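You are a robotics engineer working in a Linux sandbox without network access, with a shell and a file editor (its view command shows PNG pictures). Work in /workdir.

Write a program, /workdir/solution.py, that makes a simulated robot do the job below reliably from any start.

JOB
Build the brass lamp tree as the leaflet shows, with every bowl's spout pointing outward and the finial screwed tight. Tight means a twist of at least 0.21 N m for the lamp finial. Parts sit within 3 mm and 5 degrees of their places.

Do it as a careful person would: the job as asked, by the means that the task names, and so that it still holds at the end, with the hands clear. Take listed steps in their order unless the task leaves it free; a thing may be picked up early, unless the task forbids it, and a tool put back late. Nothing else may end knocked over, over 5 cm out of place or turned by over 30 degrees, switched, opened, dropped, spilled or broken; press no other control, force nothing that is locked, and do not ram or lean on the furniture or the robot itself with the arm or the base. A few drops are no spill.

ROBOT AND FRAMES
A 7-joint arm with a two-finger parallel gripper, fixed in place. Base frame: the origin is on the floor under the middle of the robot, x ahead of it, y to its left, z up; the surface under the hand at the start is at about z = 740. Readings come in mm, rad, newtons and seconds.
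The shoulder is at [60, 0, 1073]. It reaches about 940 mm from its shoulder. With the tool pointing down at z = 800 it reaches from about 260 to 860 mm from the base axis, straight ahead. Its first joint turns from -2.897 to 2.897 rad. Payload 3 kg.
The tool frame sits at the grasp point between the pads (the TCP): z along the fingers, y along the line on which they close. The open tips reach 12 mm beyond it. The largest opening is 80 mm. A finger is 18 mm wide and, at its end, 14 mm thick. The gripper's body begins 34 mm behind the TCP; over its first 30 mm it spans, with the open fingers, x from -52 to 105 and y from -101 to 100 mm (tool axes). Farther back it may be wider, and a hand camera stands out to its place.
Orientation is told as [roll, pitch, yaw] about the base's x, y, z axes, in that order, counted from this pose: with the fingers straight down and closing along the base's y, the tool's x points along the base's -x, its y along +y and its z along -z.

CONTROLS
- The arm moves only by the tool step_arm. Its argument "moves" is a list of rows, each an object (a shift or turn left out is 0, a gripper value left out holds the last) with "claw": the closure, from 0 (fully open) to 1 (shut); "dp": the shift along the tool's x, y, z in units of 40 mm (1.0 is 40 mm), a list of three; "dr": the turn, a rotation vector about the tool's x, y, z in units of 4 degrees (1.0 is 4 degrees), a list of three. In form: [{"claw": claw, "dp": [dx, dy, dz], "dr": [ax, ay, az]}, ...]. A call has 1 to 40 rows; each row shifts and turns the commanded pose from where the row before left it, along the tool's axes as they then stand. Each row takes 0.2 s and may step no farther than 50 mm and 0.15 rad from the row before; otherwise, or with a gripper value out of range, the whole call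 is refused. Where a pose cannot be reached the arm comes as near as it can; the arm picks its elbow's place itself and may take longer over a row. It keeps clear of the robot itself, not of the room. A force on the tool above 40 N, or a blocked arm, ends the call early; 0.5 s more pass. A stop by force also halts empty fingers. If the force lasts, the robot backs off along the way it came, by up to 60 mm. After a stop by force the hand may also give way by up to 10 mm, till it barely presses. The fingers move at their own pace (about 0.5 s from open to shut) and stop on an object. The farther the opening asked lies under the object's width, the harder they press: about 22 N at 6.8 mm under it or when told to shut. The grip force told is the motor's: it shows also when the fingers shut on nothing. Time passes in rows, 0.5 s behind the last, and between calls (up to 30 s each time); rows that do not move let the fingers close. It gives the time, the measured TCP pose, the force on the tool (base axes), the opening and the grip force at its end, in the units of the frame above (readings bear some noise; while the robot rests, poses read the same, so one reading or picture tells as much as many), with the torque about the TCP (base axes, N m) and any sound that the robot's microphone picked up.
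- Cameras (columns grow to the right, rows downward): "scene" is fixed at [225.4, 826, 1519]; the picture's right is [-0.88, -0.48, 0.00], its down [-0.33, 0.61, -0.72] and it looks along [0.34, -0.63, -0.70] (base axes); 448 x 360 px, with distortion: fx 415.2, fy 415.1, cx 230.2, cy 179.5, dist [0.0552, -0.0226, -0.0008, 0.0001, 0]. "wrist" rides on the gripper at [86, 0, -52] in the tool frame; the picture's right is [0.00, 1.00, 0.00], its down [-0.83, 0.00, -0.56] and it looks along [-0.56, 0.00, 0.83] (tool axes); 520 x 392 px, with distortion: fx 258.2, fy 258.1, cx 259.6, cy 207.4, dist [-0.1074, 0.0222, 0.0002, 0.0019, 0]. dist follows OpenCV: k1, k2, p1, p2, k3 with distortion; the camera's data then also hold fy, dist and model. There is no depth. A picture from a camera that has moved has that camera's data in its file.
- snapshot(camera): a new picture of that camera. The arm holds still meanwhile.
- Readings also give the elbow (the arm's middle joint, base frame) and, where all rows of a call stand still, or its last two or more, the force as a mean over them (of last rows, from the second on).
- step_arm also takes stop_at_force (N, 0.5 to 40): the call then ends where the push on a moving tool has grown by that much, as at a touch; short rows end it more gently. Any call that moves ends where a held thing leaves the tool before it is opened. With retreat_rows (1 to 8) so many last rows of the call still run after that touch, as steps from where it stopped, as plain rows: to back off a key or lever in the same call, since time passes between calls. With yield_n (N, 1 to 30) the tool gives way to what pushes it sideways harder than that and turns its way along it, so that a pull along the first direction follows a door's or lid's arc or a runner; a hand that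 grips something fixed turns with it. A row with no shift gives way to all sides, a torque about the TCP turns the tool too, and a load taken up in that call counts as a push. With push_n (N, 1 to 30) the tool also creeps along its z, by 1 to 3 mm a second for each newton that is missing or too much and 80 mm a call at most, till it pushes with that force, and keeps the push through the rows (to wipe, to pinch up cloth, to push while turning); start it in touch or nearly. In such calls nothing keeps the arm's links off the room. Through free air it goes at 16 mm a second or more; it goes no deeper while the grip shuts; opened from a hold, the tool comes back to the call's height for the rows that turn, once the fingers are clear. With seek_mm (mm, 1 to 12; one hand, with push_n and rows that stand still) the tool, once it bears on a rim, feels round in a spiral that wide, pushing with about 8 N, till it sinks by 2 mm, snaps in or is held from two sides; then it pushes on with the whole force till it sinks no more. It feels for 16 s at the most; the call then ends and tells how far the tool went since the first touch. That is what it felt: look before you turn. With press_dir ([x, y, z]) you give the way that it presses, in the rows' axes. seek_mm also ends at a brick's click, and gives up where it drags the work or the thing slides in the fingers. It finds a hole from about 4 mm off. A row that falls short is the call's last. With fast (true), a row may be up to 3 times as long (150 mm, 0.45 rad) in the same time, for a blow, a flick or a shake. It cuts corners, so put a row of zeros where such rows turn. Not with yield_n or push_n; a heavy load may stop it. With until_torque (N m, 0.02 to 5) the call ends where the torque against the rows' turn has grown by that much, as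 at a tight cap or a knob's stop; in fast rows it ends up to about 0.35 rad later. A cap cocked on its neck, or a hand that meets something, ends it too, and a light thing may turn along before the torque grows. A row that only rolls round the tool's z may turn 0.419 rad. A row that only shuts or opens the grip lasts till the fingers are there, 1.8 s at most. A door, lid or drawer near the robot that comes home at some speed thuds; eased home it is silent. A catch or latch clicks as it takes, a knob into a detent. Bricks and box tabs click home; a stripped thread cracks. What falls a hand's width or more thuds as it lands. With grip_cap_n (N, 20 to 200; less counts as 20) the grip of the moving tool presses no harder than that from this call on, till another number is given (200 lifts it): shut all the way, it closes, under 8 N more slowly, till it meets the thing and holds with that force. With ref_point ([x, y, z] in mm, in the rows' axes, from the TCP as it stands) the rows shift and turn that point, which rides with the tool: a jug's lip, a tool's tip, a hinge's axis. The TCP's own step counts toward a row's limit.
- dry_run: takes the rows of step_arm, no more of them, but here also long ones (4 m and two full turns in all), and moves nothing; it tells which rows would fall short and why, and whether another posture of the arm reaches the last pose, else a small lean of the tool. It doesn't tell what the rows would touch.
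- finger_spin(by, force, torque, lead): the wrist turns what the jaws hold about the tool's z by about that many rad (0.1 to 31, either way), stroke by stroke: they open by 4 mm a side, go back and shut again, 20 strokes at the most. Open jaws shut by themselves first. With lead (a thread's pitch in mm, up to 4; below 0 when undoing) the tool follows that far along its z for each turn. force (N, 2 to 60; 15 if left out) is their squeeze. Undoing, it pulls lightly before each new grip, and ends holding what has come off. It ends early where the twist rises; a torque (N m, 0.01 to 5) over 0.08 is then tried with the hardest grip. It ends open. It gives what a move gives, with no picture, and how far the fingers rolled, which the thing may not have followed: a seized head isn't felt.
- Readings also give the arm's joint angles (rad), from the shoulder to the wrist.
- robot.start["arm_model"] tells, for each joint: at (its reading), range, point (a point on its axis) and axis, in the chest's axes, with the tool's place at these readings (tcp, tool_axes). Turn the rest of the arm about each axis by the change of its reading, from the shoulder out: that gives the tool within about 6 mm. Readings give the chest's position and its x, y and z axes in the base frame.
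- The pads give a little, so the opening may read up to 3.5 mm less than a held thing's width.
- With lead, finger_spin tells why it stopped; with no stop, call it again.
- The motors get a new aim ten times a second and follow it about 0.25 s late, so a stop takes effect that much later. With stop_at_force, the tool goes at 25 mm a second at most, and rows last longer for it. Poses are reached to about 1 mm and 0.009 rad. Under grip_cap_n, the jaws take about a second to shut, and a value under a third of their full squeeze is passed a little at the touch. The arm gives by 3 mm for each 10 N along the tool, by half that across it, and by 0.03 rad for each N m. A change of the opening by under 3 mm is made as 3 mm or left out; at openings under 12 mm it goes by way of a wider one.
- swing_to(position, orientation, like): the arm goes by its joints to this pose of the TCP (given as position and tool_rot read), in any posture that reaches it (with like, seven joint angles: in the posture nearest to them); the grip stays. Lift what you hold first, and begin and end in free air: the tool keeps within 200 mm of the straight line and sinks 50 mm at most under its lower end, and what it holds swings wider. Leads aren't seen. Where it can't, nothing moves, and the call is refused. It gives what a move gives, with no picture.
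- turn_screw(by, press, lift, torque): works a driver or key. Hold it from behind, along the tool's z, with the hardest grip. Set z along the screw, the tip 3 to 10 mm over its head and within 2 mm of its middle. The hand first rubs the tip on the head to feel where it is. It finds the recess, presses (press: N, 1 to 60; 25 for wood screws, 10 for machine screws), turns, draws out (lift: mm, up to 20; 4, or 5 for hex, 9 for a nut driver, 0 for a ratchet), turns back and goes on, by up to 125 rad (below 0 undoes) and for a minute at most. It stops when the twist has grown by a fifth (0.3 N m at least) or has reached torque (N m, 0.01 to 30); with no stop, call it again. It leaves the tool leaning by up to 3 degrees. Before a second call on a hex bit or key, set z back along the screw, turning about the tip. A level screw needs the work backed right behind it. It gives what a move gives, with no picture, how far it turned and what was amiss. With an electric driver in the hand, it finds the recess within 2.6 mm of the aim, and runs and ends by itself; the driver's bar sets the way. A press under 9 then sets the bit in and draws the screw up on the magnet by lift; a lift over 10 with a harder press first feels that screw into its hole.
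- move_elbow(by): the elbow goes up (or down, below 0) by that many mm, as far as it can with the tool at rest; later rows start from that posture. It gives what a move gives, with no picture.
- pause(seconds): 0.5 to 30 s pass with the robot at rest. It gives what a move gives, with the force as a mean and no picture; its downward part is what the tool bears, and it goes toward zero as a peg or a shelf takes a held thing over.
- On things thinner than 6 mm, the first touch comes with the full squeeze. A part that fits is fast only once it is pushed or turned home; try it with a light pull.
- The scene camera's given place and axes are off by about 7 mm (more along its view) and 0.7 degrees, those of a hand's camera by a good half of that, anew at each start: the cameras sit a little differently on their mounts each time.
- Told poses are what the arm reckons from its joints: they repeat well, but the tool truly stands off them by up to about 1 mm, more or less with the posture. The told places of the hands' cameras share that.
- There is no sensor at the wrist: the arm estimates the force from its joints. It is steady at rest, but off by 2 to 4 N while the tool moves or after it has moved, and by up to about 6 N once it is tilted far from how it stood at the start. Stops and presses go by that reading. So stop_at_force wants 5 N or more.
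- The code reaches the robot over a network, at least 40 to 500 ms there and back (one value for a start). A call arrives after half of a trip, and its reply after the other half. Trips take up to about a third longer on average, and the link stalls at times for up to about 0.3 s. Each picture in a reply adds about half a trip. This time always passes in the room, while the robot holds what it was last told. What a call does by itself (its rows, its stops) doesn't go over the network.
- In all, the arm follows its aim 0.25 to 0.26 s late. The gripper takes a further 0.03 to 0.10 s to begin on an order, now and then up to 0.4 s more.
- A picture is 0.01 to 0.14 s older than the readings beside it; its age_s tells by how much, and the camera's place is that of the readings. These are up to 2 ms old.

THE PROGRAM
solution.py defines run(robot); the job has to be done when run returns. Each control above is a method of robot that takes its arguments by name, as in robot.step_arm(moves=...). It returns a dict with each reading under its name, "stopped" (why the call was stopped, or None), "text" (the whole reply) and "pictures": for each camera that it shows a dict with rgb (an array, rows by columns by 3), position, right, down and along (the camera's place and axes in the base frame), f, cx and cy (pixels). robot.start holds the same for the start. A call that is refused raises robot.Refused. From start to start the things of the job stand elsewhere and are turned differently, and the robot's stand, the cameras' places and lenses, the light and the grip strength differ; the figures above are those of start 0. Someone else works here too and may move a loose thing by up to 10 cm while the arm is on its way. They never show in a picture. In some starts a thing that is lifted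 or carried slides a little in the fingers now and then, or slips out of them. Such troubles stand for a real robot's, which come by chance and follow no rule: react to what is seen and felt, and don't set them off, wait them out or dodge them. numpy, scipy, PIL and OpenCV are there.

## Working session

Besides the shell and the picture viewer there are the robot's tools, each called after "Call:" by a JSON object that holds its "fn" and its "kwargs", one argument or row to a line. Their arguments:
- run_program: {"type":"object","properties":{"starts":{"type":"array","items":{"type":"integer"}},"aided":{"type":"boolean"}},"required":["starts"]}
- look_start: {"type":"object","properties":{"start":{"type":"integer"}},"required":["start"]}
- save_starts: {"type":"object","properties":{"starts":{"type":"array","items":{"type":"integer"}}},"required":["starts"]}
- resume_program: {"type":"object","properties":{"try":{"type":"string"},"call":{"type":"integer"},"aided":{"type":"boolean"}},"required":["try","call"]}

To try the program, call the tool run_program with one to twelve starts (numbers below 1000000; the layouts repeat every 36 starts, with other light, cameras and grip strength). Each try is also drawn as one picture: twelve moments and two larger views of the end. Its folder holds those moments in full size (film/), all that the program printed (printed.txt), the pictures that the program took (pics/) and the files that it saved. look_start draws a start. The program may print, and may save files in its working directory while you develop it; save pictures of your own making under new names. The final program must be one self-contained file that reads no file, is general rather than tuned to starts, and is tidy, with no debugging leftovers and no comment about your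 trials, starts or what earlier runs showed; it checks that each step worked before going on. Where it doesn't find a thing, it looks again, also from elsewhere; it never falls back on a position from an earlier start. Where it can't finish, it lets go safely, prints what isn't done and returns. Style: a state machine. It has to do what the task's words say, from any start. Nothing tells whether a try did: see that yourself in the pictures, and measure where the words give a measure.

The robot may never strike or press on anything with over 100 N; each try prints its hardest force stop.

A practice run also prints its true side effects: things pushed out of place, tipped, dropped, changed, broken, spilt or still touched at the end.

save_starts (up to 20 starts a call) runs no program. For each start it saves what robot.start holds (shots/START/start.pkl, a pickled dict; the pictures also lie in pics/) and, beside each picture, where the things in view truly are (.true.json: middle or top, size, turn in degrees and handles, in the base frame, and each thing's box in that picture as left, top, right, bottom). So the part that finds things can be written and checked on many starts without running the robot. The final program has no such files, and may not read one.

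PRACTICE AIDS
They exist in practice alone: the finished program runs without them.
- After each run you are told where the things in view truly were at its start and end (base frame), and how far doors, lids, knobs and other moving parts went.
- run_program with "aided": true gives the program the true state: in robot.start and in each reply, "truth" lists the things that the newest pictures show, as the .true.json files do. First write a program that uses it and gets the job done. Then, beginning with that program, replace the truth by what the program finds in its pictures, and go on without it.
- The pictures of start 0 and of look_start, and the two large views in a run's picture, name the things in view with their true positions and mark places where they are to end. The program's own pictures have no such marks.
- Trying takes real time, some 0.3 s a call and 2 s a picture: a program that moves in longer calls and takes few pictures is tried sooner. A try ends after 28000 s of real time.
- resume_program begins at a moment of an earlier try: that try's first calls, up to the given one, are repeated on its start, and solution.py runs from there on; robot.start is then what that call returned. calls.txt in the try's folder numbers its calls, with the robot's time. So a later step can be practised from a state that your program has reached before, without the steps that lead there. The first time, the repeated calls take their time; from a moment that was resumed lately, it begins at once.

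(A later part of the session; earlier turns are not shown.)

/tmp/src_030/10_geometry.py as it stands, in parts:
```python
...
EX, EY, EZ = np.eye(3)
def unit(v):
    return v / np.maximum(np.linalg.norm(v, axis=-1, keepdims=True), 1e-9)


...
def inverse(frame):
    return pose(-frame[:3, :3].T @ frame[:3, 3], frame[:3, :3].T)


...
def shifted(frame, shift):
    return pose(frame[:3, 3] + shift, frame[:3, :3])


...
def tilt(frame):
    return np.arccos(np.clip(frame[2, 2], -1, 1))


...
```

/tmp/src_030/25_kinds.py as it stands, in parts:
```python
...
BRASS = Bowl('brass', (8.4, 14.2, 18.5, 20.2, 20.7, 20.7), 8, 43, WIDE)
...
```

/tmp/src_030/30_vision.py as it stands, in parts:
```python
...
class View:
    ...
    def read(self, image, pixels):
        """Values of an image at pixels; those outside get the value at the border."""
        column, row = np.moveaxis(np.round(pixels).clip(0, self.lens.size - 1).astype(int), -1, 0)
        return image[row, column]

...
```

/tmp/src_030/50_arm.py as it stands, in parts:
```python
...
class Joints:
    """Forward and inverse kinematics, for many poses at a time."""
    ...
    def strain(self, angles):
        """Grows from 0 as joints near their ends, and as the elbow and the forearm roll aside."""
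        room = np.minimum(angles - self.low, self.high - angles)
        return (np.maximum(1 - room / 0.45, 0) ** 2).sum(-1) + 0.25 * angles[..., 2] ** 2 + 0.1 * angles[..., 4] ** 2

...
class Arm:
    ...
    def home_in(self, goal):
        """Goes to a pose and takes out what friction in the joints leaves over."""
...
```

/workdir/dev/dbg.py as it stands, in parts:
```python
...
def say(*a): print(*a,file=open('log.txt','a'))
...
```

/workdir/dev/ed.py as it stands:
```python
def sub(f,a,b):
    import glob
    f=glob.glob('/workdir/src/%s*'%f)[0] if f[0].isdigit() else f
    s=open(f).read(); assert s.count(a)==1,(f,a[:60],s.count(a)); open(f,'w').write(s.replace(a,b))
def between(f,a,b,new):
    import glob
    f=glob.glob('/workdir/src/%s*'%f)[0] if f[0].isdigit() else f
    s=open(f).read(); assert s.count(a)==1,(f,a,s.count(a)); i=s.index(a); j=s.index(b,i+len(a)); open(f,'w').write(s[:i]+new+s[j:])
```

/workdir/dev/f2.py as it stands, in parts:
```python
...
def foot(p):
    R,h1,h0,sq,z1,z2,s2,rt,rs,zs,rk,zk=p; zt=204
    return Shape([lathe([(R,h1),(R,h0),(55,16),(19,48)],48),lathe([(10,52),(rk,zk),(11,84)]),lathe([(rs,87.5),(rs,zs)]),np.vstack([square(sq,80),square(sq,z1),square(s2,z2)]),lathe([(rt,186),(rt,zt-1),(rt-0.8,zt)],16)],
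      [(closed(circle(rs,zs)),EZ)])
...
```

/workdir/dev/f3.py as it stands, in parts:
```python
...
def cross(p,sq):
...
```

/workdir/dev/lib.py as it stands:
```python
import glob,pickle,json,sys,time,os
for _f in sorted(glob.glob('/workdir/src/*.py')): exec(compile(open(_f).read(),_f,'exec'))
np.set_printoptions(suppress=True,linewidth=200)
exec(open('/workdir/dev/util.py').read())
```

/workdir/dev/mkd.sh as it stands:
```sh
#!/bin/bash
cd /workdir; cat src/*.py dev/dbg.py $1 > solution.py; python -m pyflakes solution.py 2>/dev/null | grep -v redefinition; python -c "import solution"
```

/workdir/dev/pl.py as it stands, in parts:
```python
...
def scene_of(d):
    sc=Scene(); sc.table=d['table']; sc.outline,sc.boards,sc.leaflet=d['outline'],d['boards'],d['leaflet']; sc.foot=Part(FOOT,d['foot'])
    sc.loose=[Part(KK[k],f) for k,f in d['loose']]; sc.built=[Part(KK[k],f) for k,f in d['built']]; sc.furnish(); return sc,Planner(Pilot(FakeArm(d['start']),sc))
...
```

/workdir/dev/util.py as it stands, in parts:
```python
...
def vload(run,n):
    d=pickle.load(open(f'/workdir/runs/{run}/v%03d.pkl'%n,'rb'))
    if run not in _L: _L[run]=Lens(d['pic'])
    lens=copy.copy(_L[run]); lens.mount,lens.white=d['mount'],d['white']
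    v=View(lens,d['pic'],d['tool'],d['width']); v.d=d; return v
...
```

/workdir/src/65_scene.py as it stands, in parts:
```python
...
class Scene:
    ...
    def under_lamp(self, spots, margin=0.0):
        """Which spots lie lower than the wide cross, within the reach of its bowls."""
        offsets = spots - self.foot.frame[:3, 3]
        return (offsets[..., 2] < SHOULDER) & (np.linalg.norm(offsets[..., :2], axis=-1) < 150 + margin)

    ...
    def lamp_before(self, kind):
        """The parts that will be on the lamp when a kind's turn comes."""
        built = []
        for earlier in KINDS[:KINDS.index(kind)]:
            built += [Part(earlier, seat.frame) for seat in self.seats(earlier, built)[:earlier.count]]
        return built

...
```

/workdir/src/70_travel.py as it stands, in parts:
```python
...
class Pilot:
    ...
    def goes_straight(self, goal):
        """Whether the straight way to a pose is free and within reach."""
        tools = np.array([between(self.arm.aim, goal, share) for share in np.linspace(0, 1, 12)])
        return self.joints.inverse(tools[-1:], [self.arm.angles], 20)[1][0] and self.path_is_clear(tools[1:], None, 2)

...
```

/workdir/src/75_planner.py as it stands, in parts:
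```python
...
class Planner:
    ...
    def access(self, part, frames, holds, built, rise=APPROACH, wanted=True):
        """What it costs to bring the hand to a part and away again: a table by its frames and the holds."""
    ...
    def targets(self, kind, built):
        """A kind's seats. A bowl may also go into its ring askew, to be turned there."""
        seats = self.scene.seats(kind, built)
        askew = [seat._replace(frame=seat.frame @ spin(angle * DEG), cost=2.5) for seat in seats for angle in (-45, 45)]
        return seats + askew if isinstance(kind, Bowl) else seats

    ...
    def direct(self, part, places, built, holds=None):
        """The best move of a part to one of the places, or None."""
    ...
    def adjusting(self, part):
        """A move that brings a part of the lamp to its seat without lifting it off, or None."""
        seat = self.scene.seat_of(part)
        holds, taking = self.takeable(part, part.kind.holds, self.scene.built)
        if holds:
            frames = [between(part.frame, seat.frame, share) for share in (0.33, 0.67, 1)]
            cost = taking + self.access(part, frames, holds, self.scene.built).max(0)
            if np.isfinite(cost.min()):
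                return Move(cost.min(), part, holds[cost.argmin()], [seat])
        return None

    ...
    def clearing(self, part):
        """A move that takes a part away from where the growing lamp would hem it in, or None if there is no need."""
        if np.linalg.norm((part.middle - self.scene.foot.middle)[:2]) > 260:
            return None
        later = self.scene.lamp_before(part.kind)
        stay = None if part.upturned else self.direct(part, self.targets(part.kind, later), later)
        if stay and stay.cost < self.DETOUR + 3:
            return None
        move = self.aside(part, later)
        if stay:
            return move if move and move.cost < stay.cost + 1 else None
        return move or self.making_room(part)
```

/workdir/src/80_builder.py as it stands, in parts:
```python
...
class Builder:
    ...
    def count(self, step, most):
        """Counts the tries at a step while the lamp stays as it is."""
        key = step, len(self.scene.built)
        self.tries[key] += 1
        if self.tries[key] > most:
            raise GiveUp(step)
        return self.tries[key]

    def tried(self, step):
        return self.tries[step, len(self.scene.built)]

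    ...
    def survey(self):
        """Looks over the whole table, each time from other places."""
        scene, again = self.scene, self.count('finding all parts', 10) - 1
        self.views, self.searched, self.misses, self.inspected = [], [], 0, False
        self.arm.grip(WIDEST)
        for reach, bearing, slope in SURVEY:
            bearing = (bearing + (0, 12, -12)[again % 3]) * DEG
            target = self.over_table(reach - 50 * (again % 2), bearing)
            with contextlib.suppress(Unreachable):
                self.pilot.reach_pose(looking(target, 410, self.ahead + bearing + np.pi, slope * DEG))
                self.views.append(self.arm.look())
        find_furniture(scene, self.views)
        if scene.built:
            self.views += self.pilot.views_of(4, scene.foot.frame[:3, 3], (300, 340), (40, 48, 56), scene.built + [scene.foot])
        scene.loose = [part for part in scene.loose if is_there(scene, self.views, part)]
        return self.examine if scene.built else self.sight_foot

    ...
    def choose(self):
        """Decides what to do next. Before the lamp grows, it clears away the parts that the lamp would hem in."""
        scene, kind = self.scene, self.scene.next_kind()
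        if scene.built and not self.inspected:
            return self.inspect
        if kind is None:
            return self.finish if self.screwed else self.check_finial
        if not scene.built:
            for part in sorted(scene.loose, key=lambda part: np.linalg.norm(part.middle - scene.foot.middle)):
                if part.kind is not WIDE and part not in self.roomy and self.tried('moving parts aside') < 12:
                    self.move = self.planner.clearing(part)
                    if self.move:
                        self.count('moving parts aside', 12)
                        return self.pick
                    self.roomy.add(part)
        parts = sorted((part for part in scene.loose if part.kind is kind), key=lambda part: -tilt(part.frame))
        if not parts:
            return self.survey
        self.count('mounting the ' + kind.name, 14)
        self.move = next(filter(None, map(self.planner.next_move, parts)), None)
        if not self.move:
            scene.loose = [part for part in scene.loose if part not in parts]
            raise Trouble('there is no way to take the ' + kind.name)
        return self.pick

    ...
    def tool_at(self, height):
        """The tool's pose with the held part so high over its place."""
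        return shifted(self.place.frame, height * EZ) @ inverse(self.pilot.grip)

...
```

```bash
cd /workdir; cat > /tmp/e3.py <<'EOF'
exec(open('dev/ed.py').read())
sub('75','''        stay = None if part.upturned else self.direct(''','''        awkward = part.upturned or self.scene.under_lamp(part.middle)
        stay = None if awkward else self.direct(''')
between('80','''        if not scene.built:
            for part in sorted(''','''        if not parts:''','''        nearest_first = sorted(scene.loose, key=lambda part: np.linalg.norm(part.middle - scene.foot.middle))
        for part in nearest_first:
            if part.kind is not kind and part not in self.roomy and self.tried('moving parts aside') < 12:
                self.move = self.planner.clearing(part)
                if self.move:
                    self.count('moving parts aside', 12)
                    return self.pick
                self.roomy.add(part)
        parts = sorted((part for part in nearest_first if part.kind is kind),
                       key=lambda part: (not scene.under_lamp(part.middle), -tilt(part.frame)))
''')
sub('80','''        self.views, self.searched, self.misses, self.inspected = [], [], 0, False
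''','''        self.views, self.searched, self.misses, self.inspected, self.roomy = [], [], 0, False, set()
''')
EOF
python /tmp/e3.py; cd dev; W=170 ./lg 030 132 440 600 | grep -v "^ *whole\|^ *lamp.*True\|examine.* -$"; W=170 ./lg 030 114 1290 1480 | grep -v "^ *whole\|^ *lamp.*True\|examine.* -$"
```

```text
 444 c230 check_lamp v60-62 cpu3 brass bowl [684.5 150.3 832.1 y95.2 t0.0@0] cost 0.9 L10/0 w42 own 0.1 to lamp
 settle v63 brass bowl d[-1.4 1.6 -0.2] r[-0. -0. -0.1] s0.44
 463 c238 pick v63-63 cpu1 w 39.6 F40
 feel v64 d[-0.1 -0.1 -0.2] r[-0.7 1.2 1. ] s0.44
 469 c250 adjust v64-64 cpu1 
 out of reach, approached as far as the arm can : row 1 (row 1: joint 7 at its end (1 is at the shoulder); short by 9.0 mm and 0.017 rad)
 472 c252 release v cpu0 
 472 c254 check_lamp v65-65 cpu2 
 472 c255 choose v cpu3 brass bowl [418.1 238.6 740.1 y45.8 t0.0@169] cost 0.2 L0/0 w42 own 0.0 to lamp
 477 c255 pick !! Unreachable('there is no free way for the arm')
 out of reach, approached as far as the arm can : row 2 (row 2: joint 7 at its end (1 is at the shoulder); short by 13.0 mm and 0.0 rad)
 481 c256 recover v cpu0 
 530 c257 survey v66-76 cpu11 
 530 c293 choose v cpu0 
 544 c293 inspect v77-78 cpu1 
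 544 c300 choose v cpu3 brass bowl [418.1 238.6 740.1 y45.8 t0.0@169] cost 0.3 L0/0 w42 own 0.1 to lamp
 settle v79 brass bowl d[0.3 0.7 0.1] r[0. 0. 0.2] s0.53
 feel v80 d[ 0.5 -0. 0.2] r[ 0.9 -0.6 -0.2] s0.49
 569 c300 pick v79-80 cpu2 w 40.3 F40
 579 c314 carry v cpu1 [697.2 29.0 832.1 y-37.8 t0.0@0] L1/0 slide 0 cost 0.0
 feel v81 d[-0.2 -0.1 -0.1] r[-0.3 1.4 0.1] s0.52
 base v81 wide cross d[0.1 0.4 0.6] r[-0. -0.3 -0.3] s0.43
 580 c317 aim v81-81 cpu2 [697.0 29.0 833.0 y-38.2 t0.3@173]
 595 c319 lower v cpu0 short -0.6 F [-1.6, 0.8, -0.1]
 599 c328 release v cpu0 
 599 c330 check_lamp v82-82 cpu0 
 599 c331 choose v cpu1 brass bowl [566.7 415.8 745.4 y166.0 t0.0@-5] cost 0.9 L0/0 w42 own 0.3 to lamp
END clock 1695.1 real 2948 pics 167 calls 768
1290 c635 lower v cpu0 short -0.0 F [1.7, 0.1, 1.5]
1294 c644 release v cpu0 
1294 c646 check_lamp v137-137 cpu2 
1294 c647 choose v cpu0 
1307 c647 inspect v138-139 cpu5 
1307 c653 choose v cpu1 finial [351.8 -342.1 759.5 y142.8 t108.2@-37] cost 1.9 L48/0 w29 own 0.6 to lamp
 settle v140 finial d[-0.1 -0.3 -0. ] r[0. 0.1 0.6] s0.43
 feel v141 d[ 0.2 -0.1 0.5] r[-0.1 -0.3 0.2] s0.65
1333 c653 pick v140-141 cpu1 w 28.3 F40
 STOP step_arm c667 stopped in row 4: the held thing left the tool [1.3, -0.4, 1.6]
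1337 c666 carry !! Trouble('the arm was stopped on its way')
1339 c667 recover v cpu0 
1409 c668 survey v142-152 cpu12 
1426 c705 examine v153-154 cpu2 finial [324.8 -238.0 761.2 y-70.6 t110.4@109] s0.56
1426 c713 choose v cpu0 
1440 c713 inspect v155-156 cpu5 
1440 c720 choose v cpu1 finial [324.8 -238.0 761.2 y-70.6 t110.4@109] cost 3.1 L45/0 w29 own 0.6 to lamp
 settle v157 finial d[-0.4 -0.6 -0.6] r[ 1.2 0.4 -0.9] s0.51
 feel v158 d[-0.2 0.3 -0.4] r[ 0.2 -0. -0.3] s0.60
1468 c720 pick v157-158 cpu1 w 28.3 F40
1479 c734 carry v cpu1 [629.9 134.5 936.1 y138.2 t0.0@0] L-63/1 slide 0 cost 0.0
 feel v159 d[-0.1 0.2 0. ] r[ 0.1 0.1 -0.1] s0.62
 base v159 narrow cross d[-0.2 -0.1 0.1] r[ 0.1 0.2 -0.2] s0.42
 base v159 foot d[-0.1 -0. -0.1] r[ 0. -0. -0.] s0.54
1480 c738 aim v159-159 cpu1 [629.8 134.5 936.0 y138.2 t0.0@-128]
END clock 1732.8 real 2770 pics 167 calls 783
```

```bash
cd /workdir; cat > /tmp/e4.py <<'EOF'
exec(open('dev/ed.py').read())
sub('75','''            cost = taking + self.access(part, frames, holds, self.scene.built).max(0)
''','''            tools, joints = np.array([hold.tool for hold in holds]), self.pilot.joints
            angles, reached = joints.inverse(seat.frame @ tools, joints.inverse(part.frame @ tools)[0], 20)
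            turning = np.where(reached, 4 * joints.strain(angles), np.inf)
            cost = taking + turning + self.access(part, frames, holds, self.scene.built).max(0)
''')
EOF
python /tmp/e4.py
cat > dev/x31.py <<'EOF'

# ---- experiment: leave parts under the lamp where they can be taken from there, and miss a ring on purpose
_clearing=Planner.clearing
def clearing(self,part):
    later=self.scene.lamp_before(part.kind)
    if self.scene.under_lamp(part.middle) and not part.upturned and self.direct(part,self.targets(part.kind,later),later):
        say('     LEFT UNDER',part.kind.name); return None
    return _clearing(self,part)
Planner.clearing=clearing
_lower=Builder.lower; MISSED=set()
def lower(s):
    kind=s.pilot.held.kind; n=sum(p.kind is kind for p in s.scene.built)
    if s.place.base and (kind,n) in((BRASS,1),(BRASS,3)) and (kind,n) not in MISSED:
        MISSED.add((kind,n)); out=unit((s.place.frame-s.scene.foot.frame)[:3,3]*[1,1,0]); side=np.cross(EZ,out)
        for shift in (26*side,-26*side,28*out):
            goal=shifted(s.tool_at(s.place.entry+5),shift)
            if s.pilot.goes_straight(shifted(goal,10*EZ)):
                say('     MISS ON PURPOSE'); s.arm.home_in(goal); return s.release
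    return _lower(s)
Builder.lower=lower
EOF
dev/mkd.sh dev/x31.py; cd dev; OMP_NUM_THREADS=1 python pl.py 27 21 | cut -c1-400; python - <<'EOF'
from lib import *
v=vload('030_start132',62); d=v.d['scene']; sc=scene_of(d)
class A: pass
a=A(); a.joints=Joints(d['start']); a.width=80; pl=Planner(Pilot(a,sc)); b=[p for p in sc.built if p.kind is BRASS][-1]; m=pl.adjusting(b)
print(m.cost,m.hold.cost,a.joints.inverse([b.frame@m.hold.tool,m.places[0].frame@m.hold.tool])[0].round(2))
EOF
```

```text
27 [37s] CLEAR st(90):6.4 20/0>20/0 TABLE 3s | CLEAR fi(108):6.9 27/0>10/0 TABLE 4s | wi(0):2.8 49/0>50/0 sl6 1s | st(90):1.5 30/0>-59/0 1s | na(0):0.7 0/0>0/0 1s | fi(90):1.5 40/0>-50/0 2s
21 [29s] CLEAR st(90):6.0 19/0>20/0 TABLE 2s | CLEAR fi(88):6.0 -6/0>-4/0 TABLE 4s | wi(0):2.6 49/0>50/0 sl6 1s | br(42):5.5 -3/3>40/0 askew 1s | st(90):1.4 20/0>-70/0 1s | na(0):0.7 0/0>0/0 1s | fi(90):1.5 40/0>-50/0 2s
1.036791729776104 0.6052163206236942 [[ 0.44  0.73 -0.11  1.55 -0.38  1.2  -0.77]
 [ 0.29  0.88 -0.03  1.24 -0.1   1.53 -0.22]]
```

Call:
{"fn": "run_program", "kwargs": {
  "starts": [161,171,109,129,133,138,139,140,143],
  "aided": true
}}

```text
start 161: the program ran to its end; ended at 2093 s after 893 calls; force stops 0; side effects: none; picture: runs/031_start161/film.png
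truly, at the start (base frame, mm): lamp tree foot middle [658.0, 4.0, 842.0], turned -90.0 degrees; brass lamp bowl middle [517.0, 320.0, 750.0], turned -28.0 degrees; brass lamp bowl middle [579.0, 149.0, 750.0], turned -19.0 degrees; brass lamp bowl middle [553.0, 466.0, 751.0], turned 109.0 degrees; brass lamp bowl middle [411.0, 171.0, 753.0], turned 119.0 degrees; copper lamp bowl middle [502.0, -138.0, 753.0], turned 55.0 degrees; copper lamp bowl middle [504.0, -329.0, 753.0], turned 102.0 degrees; copper lamp bowl middle [562.0, -248.0, 759.0], turned -104.0 degrees; copper lamp bowl middle [444.0, -257.0, 753.0], turned -176.0 degrees; wide lamp cross middle [743.0, 407.0, 769.0], turned -98.0 degrees; lamp stem middle [661.0, -114.0, 765.0], turned -46.0 degrees; narrow lamp cross middle [699.0, -261.0, 768.0], turned 173.0 degrees; lamp finial middle [772.0, -42.0, 754.0], turned 116.0 degrees; brass bowl board middle [668.0, 314.0, 748.0], turned -90.0 degrees
truly, at the end (base frame, mm): lamp tree foot middle [658.0, 4.0, 842.0], turned -90.0 degrees; brass lamp bowl middle [659.0, -88.0, 845.0], turned 0.0 degrees; brass lamp bowl middle [658.0, 96.0, 845.0], turned -180.0 degrees; brass lamp bowl middle [750.0, 4.0, 845.0], turned 89.0 degrees; brass lamp bowl middle [566.0, 4.0, 845.0], turned -90.0 degrees; copper lamp bowl middle [614.0, -41.0, 921.0], turned -45.0 degrees; copper lamp bowl middle [703.0, -41.0, 921.0], turned 45.0 degrees; copper lamp bowl middle [614.0, 49.0, 921.0], turned -134.0 degrees; copper lamp bowl middle [703.0, 49.0, 921.0], turned 136.0 degrees; wide lamp cross middle [658.0, 4.0, 843.0], turned 90.0 degrees; lamp stem middle [658.0, 5.0, 881.0], turned 103.0 degrees; narrow lamp cross middle [658.0, 4.0, 918.0],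 turned -135.0 degrees; lamp finial middle [658.0, 4.0, 956.0], turned -22.0 degrees
The lamp tree is built, and its finial is tight.
clock 2092 {'survey': 1, 'examine': 25, 'pick': 23, 'adjust': 1, 'recover': 0}

start 171: the program ran to its end; ended at 2777 s after 1431 calls; force stops 0; side effects: none; picture: runs/031_start171/film.png
truly, at the start (base frame, mm): lamp tree foot middle [630.0, 108.0, 842.0], turned 169.0 degrees; brass lamp bowl middle [561.0, 452.0, 759.0], turned -104.0 degrees; brass lamp bowl middle [383.0, 267.0, 753.0], turned 74.0 degrees; brass lamp bowl middle [394.0, 446.0, 753.0], turned 15.0 degrees; brass lamp bowl middle [457.0, 301.0, 753.0], turned -172.0 degrees; copper lamp bowl middle [562.0, -77.0, 759.0], turned -82.0 degrees; copper lamp bowl middle [462.0, -284.0, 753.0], turned 4.0 degrees; copper lamp bowl middle [429.0, -52.0, 753.0], turned -72.0 degrees; copper lamp bowl middle [354.0, -153.0, 753.0], turned 142.0 degrees; wide lamp cross middle [705.0, 395.0, 769.0], turned -45.0 degrees; lamp stem middle [677.0, -1.0, 756.0], turned 3.0 degrees; narrow lamp cross middle [786.0, -258.0, 768.0], turned 171.0 degrees; lamp finial middle [765.0, 30.0, 752.0], turned -76.0 degrees; brass bowl board middle [655.0, 415.0, 748.0], turned -90.0 degrees
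truly, at the end (base frame, mm): lamp tree foot middle [630.0, 108.0, 842.0], turned 169.0 degrees; brass lamp bowl middle [649.0, 198.0, 845.0], turned 168.0 degrees; brass lamp bowl middle [539.0, 127.0, 845.0], turned -102.0 degrees; brass lamp bowl middle [720.0, 89.0, 845.0], turned 78.0 degrees; brass lamp bowl middle [611.0, 18.0, 845.0], turned -12.0 degrees; copper lamp bowl middle [596.0, 161.0, 921.0], turned -147.0 degrees; copper lamp bowl middle [664.0, 54.0, 921.0], turned 33.0 degrees; copper lamp bowl middle [577.0, 74.0, 921.0], turned -58.0 degrees; copper lamp bowl middle [683.0, 142.0, 921.0], turned 122.0 degrees; wide lamp cross middle [630.0, 108.0, 843.0], turned 78.0 degrees; lamp stem middle [630.0, 108.0, 881.0], turned 156.0 degrees; narrow lamp cross middle [630.0, 108.0, 918.0], turned 123.0 degrees; lamp finial middle [804.0, 203.0, 752.0], turned 173.0 degrees; lamp tree leaflet middle [949.0, 126.0, 873.0], turned -92.0 degrees; brass bowl board middle [655.0, 415.0, 748.0], turned -90.0 degrees; copper bowl board middle [655.0, -185.0, 748.0], turned -90.0 degrees
Not finished: gave up getting on after "there is no way to take the finial".
Not mounted: 1 x finial
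The finial is not screwed tight.
clock 2776 {'survey': 13, 'examine': 52, 'pick': 20, 'adjust': 1, 'recover': 8}

start 109: the program ran to its end; ended at 2630 s after 1285 calls; force stops 0; side effects: none; picture: runs/031_start109/film.png
truly, at the start (base frame, mm): lamp tree foot middle [614.0, 33.0, 842.0], turned 84.0 degrees; brass lamp bowl middle [465.0, 521.0, 749.0], turned 159.0 degrees; brass lamp bowl middle [519.0, 329.0, 759.0], turned 85.0 degrees; brass lamp bowl middle [396.0, 375.0, 753.0], turned 145.0 degrees; brass lamp bowl middle [456.0, 242.0, 754.0], turned 83.0 degrees; copper lamp bowl middle [475.0, -77.0, 749.0], turned -165.0 degrees; copper lamp bowl middle [345.0, -327.0, 753.0], turned -114.0 degrees; copper lamp bowl middle [321.0, -163.0, 753.0], turned -151.0 degrees; copper lamp bowl middle [535.0, -394.0, 751.0], turned 111.0 degrees; wide lamp cross middle [715.0, 413.0, 769.0], turned -2.0 degrees; lamp stem middle [763.0, -55.0, 756.0], turned -37.0 degrees; narrow lamp cross middle [755.0, -307.0, 766.0], turned -64.0 degrees; lamp finial middle [652.0, -47.0, 752.0], turned -51.0 degrees
truly, at the end (base frame, mm): lamp tree foot middle [614.0, 33.0, 842.0], turned 84.0 degrees; brass lamp bowl middle [625.0, 124.0, 846.0], turned 174.0 degrees; brass lamp bowl middle [706.0, 22.0, 845.0], turned 83.0 degrees; brass lamp bowl middle [604.0, -59.0, 846.0], turned -7.0 degrees; brass lamp bowl middle [752.0, -74.0, 753.0], turned 164.0 degrees; copper lamp bowl middle [358.0, 132.0, 753.0], turned -69.0 degrees; copper lamp bowl middle [345.0, -327.0, 753.0], turned -114.0 degrees; copper lamp bowl middle [321.0, -163.0, 753.0], turned -151.0 degrees; copper lamp bowl middle [535.0, -394.0, 751.0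], turned 111.0 degrees; wide lamp cross middle [614.0, 33.0, 843.0], turned 173.0 degrees; lamp stem middle [319.0, 508.0, 756.0], turned 150.0 degrees; narrow lamp cross middle [755.0, -307.0, 766.0], turned -64.0 degrees; lamp finial middle [364.0, 336.0, 752.0], turned 110.0 degrees; lamp tree leaflet middle [891.0, 66.0, 873.0], turned -91.0 degrees; copper bowl board middle [604.0, -239.0, 748.0], turned -90.0 degrees; brass bowl board middle [605.0, 365.0, 748.0], turned -90.0 degrees
Not finished: gave up getting on after "there is no way to take the brass bowl".
Not mounted: 1 x brass bowl, 1 x stem, 1 x narrow cross, 4 x copper bowl, 1 x finial
The finial is not screwed tight.
clock 2630 {'survey': 14, 'examine': 47, 'pick': 12, 'adjust': 1, 'recover': 12}

start 129: the program ran to its end; ended at 1852 s after 814 calls; force stops 0; side effects: none; picture: runs/031_start129/film.png
truly, at the start (base frame, mm): lamp tree foot middle [660.0, 32.0, 842.0], turned 158.0 degrees; brass lamp bowl middle [451.0, 392.0, 753.0], turned 122.0 degrees; brass lamp bowl middle [569.0, 279.0, 759.0], turned 85.0 degrees; brass lamp bowl middle [437.0, 266.0, 753.0], turned -50.0 degrees; brass lamp bowl middle [505.0, 170.0, 749.0], turned -11.0 degrees; copper lamp bowl middle [465.0, -195.0, 753.0], turned -88.0 degrees; copper lamp bowl middle [354.0, -177.0, 753.0], turned 171.0 degrees; copper lamp bowl middle [562.0, -248.0, 759.0], turned -104.0 degrees; copper lamp bowl middle [390.0, -291.0, 753.0], turned -133.0 degrees; wide lamp cross middle [722.0, 381.0, 769.0], turned -1.0 degrees; lamp stem middle [653.0, -81.0, 756.0], turned 1.0 degrees; narrow lamp cross middle [707.0, -286.0, 768.0], turned -85.0 degrees; lamp finial middle [798.0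, -168.0, 770.0], turned -34.0 degrees; copper bowl board middle [655.0, -285.0, 748.0], turned -90.0 degrees
truly, at the end (base frame, mm): lamp tree foot middle [660.0, 32.0, 842.0], turned 157.0 degrees; brass lamp bowl middle [625.0, -54.0, 845.0], turned -23.0 degrees; brass lamp bowl middle [694.0, 117.0, 845.0], turned 158.0 degrees; brass lamp bowl middle [574.0, 66.0, 845.0], turned -112.0 degrees; brass lamp bowl middle [745.0, -3.0, 845.0], turned 68.0 degrees; copper lamp bowl middle [635.0, 90.0, 921.0], turned -158.0 degrees; copper lamp bowl middle [718.0, 56.0, 921.0], turned 113.0 degrees; copper lamp bowl middle [601.0, 7.0, 921.0], turned -67.0 degrees; copper lamp bowl middle [684.0, -27.0, 921.0], turned 23.0 degrees; wide lamp cross middle [660.0, 32.0, 843.0], turned 158.0 degrees; lamp stem middle [660.0, 31.0, 881.0], turned -13.0 degrees; narrow lamp cross middle [660.0, 32.0, 918.0], turned -157.0 degrees; lamp finial middle [660.0, 32.0, 956.0], turned -45.0 degrees
The lamp tree is built, and its finial is tight.
clock 1852 {'survey': 2, 'examine': 27, 'pick': 21, 'adjust': 0, 'recover': 0}

start 133: the program ran to its end; ended at 1980 s after 894 calls; force stops 0; side effects: none; picture: runs/031_start133/film.png
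truly, at the start (base frame, mm): lamp tree foot middle [605.0, -377.0, 842.0], turned 31.0 degrees; brass lamp bowl middle [719.0, -102.0, 753.0], turned -11.0 degrees; brass lamp bowl middle [629.0, -174.0, 753.0], turned -4.0 degrees; brass lamp bowl middle [681.0, -25.0, 753.0], turned 135.0 degrees; brass lamp bowl middle [719.0, -216.0, 759.0], turned -114.0 degrees; copper lamp bowl middle [504.0, -470.0, 749.0], turned 113.0 degrees; copper lamp bowl middle [285.0, -562.0, 753.0], turned 30.0 degrees; copper lamp bowl middle [328.0, -332.0, 753.0], turned -119.0 degrees; copper lamp bowl middle [407.0, -399.0, 753.0], turned -26.0 degrees; wide lamp cross middle [884.0, -255.0, 769.0], turned -90.0 degrees; lamp stem middle [676.0, -504.0, 756.0], turned -12.0 degrees; narrow lamp cross middle [397.0, -757.0, 768.0], turned -98.0 degrees; lamp finial middle [607.0, -484.0, 752.0], turned -94.0 degrees
truly, at the end (base frame, mm): lamp tree foot middle [605.0, -377.0, 842.0], turned 31.0 degrees; brass lamp bowl middle [711.0, -421.0, 753.0], turned -159.0 degrees; brass lamp bowl middle [558.0, -298.0, 845.0], turned -149.0 degrees; brass lamp bowl middle [684.0, -330.0, 846.0], turned 121.0 degrees; brass lamp bowl middle [526.0, -425.0, 846.0], turned -59.0 degrees; copper lamp bowl middle [507.0, -144.0, 753.0], turned -170.0 degrees; copper lamp bowl middle [285.0, -562.0, 753.0], turned 30.0 degrees; copper lamp bowl middle [328.0, -332.0, 753.0], turned -119.0 degrees; copper lamp bowl middle [407.0, -399.0, 753.0], turned -26.0 degrees; wide lamp cross middle [605.0, -377.0, 843.0], turned 31.0 degrees; lamp stem middle [391.0, -242.0, 756.0], turned 90.0 degrees; narrow lamp cross middle [397.0, -757.0, 768.0], turned -98.0 degrees; lamp finial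 middle [186.0, -472.0, 752.0], turned -132.0 degrees; lamp tree leaflet middle [859.0, -623.0, 873.0], turned -132.0 degrees; brass bowl board middle [863.0, -205.0, 748.0], turned -135.0 degrees; copper bowl board middle [438.0, -629.0, 748.0], turned -135.0 degrees
Not finished: gave up getting on after "there is no way to take the brass bowl".
Not mounted: 1 x brass bowl, 1 x stem, 1 x narrow cross, 4 x copper bowl, 1 x finial
The finial is not screwed tight.
clock 1980 {'survey': 9, 'examine': 35, 'pick': 11, 'adjust': 0, 'recover': 8}

start 138: the program ran to its end; ended at 1863 s after 764 calls; force stops 0; side effects: none; picture: runs/031_start138/film.png
truly, at the start (base frame, mm): lamp tree foot middle [655.0, 193.0, 842.0], turned -116.0 degrees; brass lamp bowl middle [428.0, 311.0, 753.0], turned -46.0 degrees; brass lamp bowl middle [431.0, 445.0, 753.0], turned -61.0 degrees; brass lamp bowl middle [502.0, 579.0, 749.0], turned -56.0 degrees; brass lamp bowl middle [579.0, 342.0, 759.0], turned -65.0 degrees; copper lamp bowl middle [393.0, -58.0, 753.0], turned 176.0 degrees; copper lamp bowl middle [562.0, -244.0, 759.0], turned -69.0 degrees; copper lamp bowl middle [576.0, 16.0, 752.0], turned 75.0 degrees; copper lamp bowl middle [452.0, -188.0, 753.0], turned -124.0 degrees; wide lamp cross middle [676.0, 564.0, 769.0], turned -172.0 degrees; lamp stem middle [751.0, 36.0, 765.0], turned -96.0 degrees; narrow lamp cross middle [758.0, -178.0, 768.0], turned -158.0 degrees; lamp finial middle [661.0, -37.0, 770.0], turned 99.0 degrees; copper bowl board middle [655.0, -135.0, 748.0], turned -90.0 degrees
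truly, at the end (base frame, mm): lamp tree foot middle [655.0, 193.0, 842.0], turned -117.0 degrees; brass lamp bowl middle [737.0, 152.0, 845.0], turned 62.0 degrees; brass lamp bowl middle [614.0, 111.0, 845.0], turned -27.0 degrees; brass lamp bowl middle [696.0, 275.0, 845.0], turned 153.0 degrees; brass lamp bowl middle [573.0, 235.0, 845.0], turned -116.0 degrees; copper lamp bowl middle [595.0, 174.0, 921.0], turned -72.0 degrees; copper lamp bowl middle [675.0, 133.0, 921.0], turned 19.0 degrees; copper lamp bowl middle [635.0, 253.0, 921.0], turned -162.0 degrees; copper lamp bowl middle [715.0, 213.0, 921.0], turned 110.0 degrees; wide lamp cross middle [655.0, 193.0, 843.0], turned 63.0 degrees; lamp stem middle [655.0, 194.0, 881.0], turned -82.0 degrees; narrow lamp cross middle [655.0, 193.0, 918.0], turned -162.0 degrees; lamp finial middle [655.0, 193.0, 956.0], turned -50.0 degrees
The lamp tree is built, and its finial is tight.
clock 1863 {'survey': 2, 'examine': 23, 'pick': 18, 'adjust': 0, 'recover': 1}

start 139: the program ran to its end; ended at 1319 s after 668 calls; force stops 0; side effects: none; picture: runs/031_start139/film.png
truly, at the start (base frame, mm): lamp tree foot middle [671.0, 178.0, 842.0], turned -50.0 degrees; brass lamp bowl middle [341.0, 531.0, 753.0], turned -101.0 degrees; brass lamp bowl middle [476.0, 391.0, 753.0], turned 81.0 degrees; brass lamp bowl middle [397.0, 412.0, 753.0], turned -27.0 degrees; brass lamp bowl middle [473.0, 319.0, 753.0], turned -151.0 degrees; copper lamp bowl middle [557.0, 19.0, 751.0], turned 119.0 degrees; copper lamp bowl middle [482.0, -143.0, 753.0], turned 79.0 degrees; copper lamp bowl middle [502.0, -92.0, 748.0], turned -23.0 degrees; copper lamp bowl middle [411.0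, 14.0, 753.0], turned -48.0 degrees; wide lamp cross middle [705.0, 445.0, 769.0], turned -45.0 degrees; lamp stem middle [679.0, 35.0, 765.0], turned 111.0 degrees; narrow lamp cross middle [806.0, -173.0, 766.0], turned 168.0 degrees; lamp finial middle [753.0, -11.0, 770.0], turned -148.0 degrees; brass bowl board middle [655.0, 465.0, 748.0], turned -90.0 degrees
truly, at the end (base frame, mm): lamp tree foot middle [671.0, 178.0, 842.0], turned -50.0 degrees; brass lamp bowl middle [599.0, 121.0, 845.0], turned -52.0 degrees; brass lamp bowl middle [728.0, 107.0, 846.0], turned 39.0 degrees; brass lamp bowl middle [613.0, 251.0, 846.0], turned -141.0 degrees; brass lamp bowl middle [821.0, 193.0, 749.0], turned -30.0 degrees; copper lamp bowl middle [405.0, -253.0, 751.0], turned -81.0 degrees; copper lamp bowl middle [482.0, -143.0, 753.0], turned 79.0 degrees; copper lamp bowl middle [502.0, -92.0, 748.0], turned -23.0 degrees; copper lamp bowl middle [411.0, 14.0, 753.0], turned -48.0 degrees; wide lamp cross middle [671.0, 179.0, 843.0], turned 129.0 degrees; lamp stem middle [679.0, 35.0, 765.0], turned 111.0 degrees; narrow lamp cross middle [806.0, -173.0, 766.0], turned 168.0 degrees; lamp finial middle [753.0, -11.0, 770.0], turned 161.0 degrees; lamp tree leaflet middle [955.0, 160.0, 873.0], turned -94.0 degrees; brass bowl board middle [655.0, 465.0, 748.0], turned -90.0 degrees; copper bowl board middle [655.0, -135.0, 748.0], turned -90.0 degrees
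Not finished: gave up finding all parts.
Not mounted: 1 x brass bowl, 1 x stem, 1 x narrow cross, 4 x copper bowl, 1 x finial
The finial is not screwed tight.
clock 1318 {'survey': 6, 'examine': 25, 'pick': 6, 'adjust': 0, 'recover': 11}

start 140: the program ran to its end; ended at 1916 s after 715 calls; force stops 0; side effects: none; picture: runs/031_start140/film.png
truly, at the start (base frame, mm): lamp tree foot middle [618.0, 180.0, 842.0], turned 150.0 degrees; brass lamp bowl middle [511.0, 502.0, 759.0], turned -104.0 degrees; brass lamp bowl middle [369.0, 365.0, 753.0], turned -46.0 degrees; brass lamp bowl middle [499.0, 669.0, 753.0], turned 112.0 degrees; brass lamp bowl middle [393.0, 518.0, 753.0], turned -34.0 degrees; copper lamp bowl middle [405.0, 13.0, 753.0], turned -68.0 degrees; copper lamp bowl middle [486.0, -286.0, 753.0], turned 109.0 degrees; copper lamp bowl middle [344.0, -12.0, 753.0], turned 173.0 degrees; copper lamp bowl middle [326.0, -197.0, 753.0], turned -164.0 degrees; wide lamp cross middle [655.0, 445.0, 769.0], turned -45.0 degrees; lamp stem middle [628.0, -15.0, 781.0], turned 120.0 degrees; narrow lamp cross middle [689.0, -187.0, 768.0], turned 20.0 degrees; lamp finial middle [732.0, -43.0, 770.0], turned -76.0 degrees; copper bowl board middle [605.0, -135.0, 748.0], turned -90.0 degrees
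truly, at the end (base frame, mm): lamp tree foot middle [618.0, 179.0, 842.0], turned 150.0 degrees; brass lamp bowl middle [539.0, 227.0, 845.0], turned -121.0 degrees; brass lamp bowl middle [664.0, 259.0, 845.0], turned 151.0 degrees; brass lamp bowl middle [571.0, 101.0, 845.0], turned -32.0 degrees; brass lamp bowl middle [697.0, 133.0, 845.0], turned 59.0 degrees; copper lamp bowl middle [556.0, 163.0, 921.0], turned -75.0 degrees; copper lamp bowl middle [634.0, 118.0, 921.0], turned 17.0 degrees; copper lamp bowl middle [601.0, 240.0, 921.0], turned -166.0 degrees; copper lamp bowl middle [678.0, 196.0, 921.0], turned 105.0 degrees; wide lamp cross middle [618.0, 180.0, 843.0], turned 59.0 degrees; lamp stem middle [617.0, 180.0, 881.0], turned 177.0 degrees; narrow lamp cross middle [617.0, 179.0, 918.0], turned -75.0 degrees; lamp finial middle [618.0, 179.0, 956.0], turned 52.0 degrees; copper bowl board middle [605.0, -135.0, 748.0], turned -90.0 degrees
The lamp tree is built, and its finial is tight.
clock 1915 {'survey': 1, 'examine': 21, 'pick': 18, 'adjust': 0, 'recover': 0}

start 143: the program ran to its end; ended at 2168 s after 835 calls; force stops 0; side effects: none; picture: runs/031_start143/film.png
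truly, at the start (base frame, mm): lamp tree foot middle [588.0, 25.0, 842.0], turned -78.0 degrees; brass lamp bowl middle [340.0, 223.0, 753.0], turned -49.0 degrees; brass lamp bowl middle [444.0, 431.0, 753.0], turned 176.0 degrees; brass lamp bowl middle [511.0, 422.0, 759.0], turned -82.0 degrees; brass lamp bowl middle [511.0, 205.0, 759.0], turned -69.0 degrees; copper lamp bowl middle [334.0, -209.0, 753.0], turned -109.0 degrees; copper lamp bowl middle [525.0, -436.0, 753.0], turned 88.0 degrees; copper lamp bowl middle [418.0, -149.0, 753.0], turned 2.0 degrees; copper lamp bowl middle [332.0, -391.0, 753.0], turned -90.0 degrees; wide lamp cross middle [655.0, 295.0, 769.0], turned -45.0 degrees; lamp stem middle [728.0, -47.0, 765.0], turned 160.0 degrees; narrow lamp cross middle [729.0, -329.0, 768.0], turned -56.0 degrees; lamp finial middle [685.0, -153.0, 770.0], turned 72.0 degrees; copper bowl board middle [611.0, -267.0, 748.0], turned -89.0 degrees; lamp tree leaflet middle [902.0, 14.0, 873.0], turned -86.0 degrees
truly, at the end (base frame, mm): lamp tree foot middle [587.0, 25.0, 842.0], turned -79.0 degrees; brass lamp bowl middle [497.0, 9.0, 845.0], turned -80.0 degrees; brass lamp bowl middle [572.0, 116.0, 845.0], turned -169.0 degrees; brass lamp bowl middle [678.0, 41.0, 845.0], turned 100.0 degrees; brass lamp bowl middle [603.0, -65.0, 845.0], turned 8.0 degrees; copper lamp bowl middle [623.0, 77.0, 921.0], turned 145.0 degrees; copper lamp bowl middle [535.0, 61.0, 921.0], turned -126.0 degrees; copper lamp bowl middle [551.0, -27.0, 921.0], turned -34.0 degrees; copper lamp bowl middle [639.0, -11.0, 921.0], turned 55.0 degrees; wide lamp cross middle [587.0, 25.0, 843.0], turned 10.0 degrees; lamp stem middle [587.0, 25.0, 881.0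], turned 139.0 degrees; narrow lamp cross middle [587.0, 25.0, 918.0], turned -35.0 degrees; lamp finial middle [587.0, 25.0, 956.0], turned -41.0 degrees; copper bowl board middle [611.0, -267.0, 748.0], turned -89.0 degrees
The lamp tree is built, and its finial is tight.
clock 2167 {'survey': 2, 'examine': 23, 'pick': 20, 'adjust': 1, 'recover': 0}
```

```bash
cd /workdir; ls; ls runs | tail -14; wc -l src/*.py
```

```text
dev
pics
runs
scenes
shots
solution.py
src
start0
tab.py
tab2.py
v
030_start132
030_start134
030_start135
030_start136
030_start137
031_start109
031_start129
031_start133
031_start138
031_start139
031_start140
031_start143
031_start161
031_start171
    13 src/00_head.py
    75 src/10_geometry.py
   162 src/20_shapes.py
   116 src/25_kinds.py
   238 src/30_vision.py
   148 src/50_arm.py
   111 src/60_room.py
   181 src/65_scene.py
   306 src/66_finding.py
   245 src/70_travel.py
   206 src/75_planner.py
   502 src/80_builder.py
  2303 total
```

```bash
cd /workdir/dev; W=190 ./lg 031 139 | tail -90
```

```text
 settle v71 brass bowl d[ 0.4 0.1 -0. ] r[0. 0. 0.2] s0.56
 feel v72 d[ 0. -0.8 0.2] r[-0.4 0.1 -0.2] s0.52
 657 c288 pick v71-72 cpu2 w 39.5 F45
 666 c302 carry v cpu0 [725.8 109.2 831.1 y-51.0 t0.0@0] L0/0 slide 0 cost 0.0
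 feel v73 d[ 0. -0.1 0.1] r[-0. -0.3 -0.3] s0.52
 base v73 wide cross d[-0.9 1.3 0. ] r[-0.3 0. -0. ] s0.47
 668 c305 aim v73-73 cpu2 [724.9 110.5 831.4 y-51.1 t0.3@80]
 678 c307 lower v cpu0 short 0.3 F [3.4, -1.8, 2.3]
 683 c312 release v cpu0 
 lamp v74 brass bowl True [0. 0. 0.] t0.0 y0.4 x-0.4 s0.32
 683 c314 check_lamp v74-74 cpu0 
 683 c315 choose !! Trouble('there is no way to take the brass bowl')
 691 c315 recover v cpu0 
 whole v81 d[-0. -0. 0.] r[0. 0. 0.] s0.63
 743 c316 survey v75-85 cpu13 
 756 c350 examine v86-87 cpu10 brass bowl [824.3 202.2 741.3 y-135.2 t41.7@-97] s0.62
 756 c356 examine v cpu1 -
 756 c356 choose v cpu0 
 whole v89 d[0. 0. 0.] r[ 0. 0. -0.] s0.70
 lamp v89 brass bowl True [0. 0. 0.] t0.0 y-0.1 x-0.7 s0.48
 lamp v89 brass bowl True [0. 0. 0.] t0.0 y-0.2 x-0.7 s0.72
 lamp v89 brass bowl True [0. 0. 0.] t0.0 y0.9 x-0.7 s0.66
 776 c356 inspect v88-89 cpu3 
 LEFT UNDER stem
 776 c364 choose !! Trouble('there is no way to take the brass bowl')
 796 c364 recover v cpu0 
 821 c365 survey !! Trouble('the foot is not in sight')
 823 c386 recover v cpu0 
 848 c387 survey !! Trouble('the foot is not in sight')
 851 c408 recover v cpu0 
 whole v110 d[ 0. -0. 0.] r[ 0. 0. -0.] s0.66
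 900 c409 survey v104-114 cpu13 
 912 c442 examine v115-116 cpu10 brass bowl [824.1 202.9 741.5 y-135.3 t42.1@-96] s0.71
 912 c448 examine v cpu1 -
 912 c448 choose v cpu0 
 whole v118 d[-0. -0. 0.] r[0. 0. 0.] s0.73
 lamp v118 brass bowl True [0. 0. 0.] t0.0 y0.1 x-0.7 s0.49
 lamp v118 brass bowl True [0. 0. 0.] t0.0 y0.4 x-0.7 s0.72
 lamp v118 brass bowl True [0. 0. 0.] t0.0 y0.7 x-0.7 s0.62
 935 c448 inspect v117-118 cpu3 
 LEFT UNDER stem
 935 c456 choose !! Trouble('there is no way to take the brass bowl')
 952 c456 recover v cpu0 
 whole v125 d[0. 0. 0.] r[ 0. 0. -0.] s0.61
1003 c457 survey v119-129 cpu13 
1015 c490 examine v130-131 cpu9 brass bowl [824.1 202.4 741.4 y-135.2 t41.9@-97] s0.70
1015 c496 examine v cpu1 -
1015 c496 choose v cpu0 
 whole v133 d[ 0. -0. 0.] r[ 0. 0. -0.] s0.70
 lamp v133 brass bowl True [0. 0. 0.] t0.0 y-0.1 x-0.6 s0.50
 lamp v133 brass bowl True [0. 0. 0.] t0.0 y-0.2 x-0.6 s0.72
 lamp v133 brass bowl True [0. 0. 0.] t0.0 y0.7 x-0.6 s0.67
1035 c496 inspect v132-133 cpu3 
 LEFT UNDER stem
1035 c504 choose !! Trouble('there is no way to take the brass bowl')
1047 c504 recover v cpu0 
1071 c505 survey !! Trouble('the foot is not in sight')
1073 c526 recover v cpu0 
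 whole v147 d[ 0. -0. 0.] r[0. 0. 0.] s0.64
1123 c527 survey v141-151 cpu12 
1135 c560 examine v152-153 cpu10 brass bowl [824.4 202.6 741.3 y-135.4 t42.0@-97] s0.71
1135 c566 examine v cpu1 -
1135 c566 choose v cpu0 
 whole v155 d[-0. -0. 0.] r[ 0. 0. -0.] s0.70
 lamp v155 brass bowl True [0. 0. 0.] t0.0 y0.0 x-0.7 s0.50
 lamp v155 brass bowl True [0. 0. 0.] t0.0 y-0.7 x-0.7 s0.72
 lamp v155 brass bowl True [0. 0. 0.] t0.0 y0.8 x-0.7 s0.65
1156 c566 inspect v154-155 cpu3 
 LEFT UNDER stem
1156 c574 choose !! Trouble('there is no way to take the brass bowl')
1168 c574 recover v cpu0 
1194 c575 survey !! Trouble('the foot is not in sight')
1197 c596 recover v cpu0 
1223 c597 survey !! Trouble('the foot is not in sight')
1225 c618 recover v cpu0 
 whole v176 d[0. 0. 0.] r[0. 0. 0.] s0.66
1274 c619 survey v170-180 cpu12 
1287 c652 examine v181-182 cpu8 brass bowl [823.8 202.4 739.8 y-133.8 t41.5@-96] s0.59
1287 c658 examine v cpu1 -
1287 c658 choose v cpu0 
 whole v184 d[0. 0. 0.] r[0. 0. 0.] s0.71
 lamp v184 brass bowl True [0. 0. 0.] t0.0 y-0.1 x-0.7 s0.52
 lamp v184 brass bowl True [0. 0. 0.] t0.0 y-0.9 x-0.7 s0.69
 lamp v184 brass bowl True [0. 0. 0.] t0.0 y0.9 x-0.7 s0.64
1305 c658 inspect v183-184 cpu2 
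 LEFT UNDER stem
1305 c666 choose !! Trouble('there is no way to take the brass bowl')
1317 c666 recover v cpu0 
1317 c667 survey !! GiveUp('finding all parts')
END clock 1318.7 real 2627 pics 184 calls 668
```

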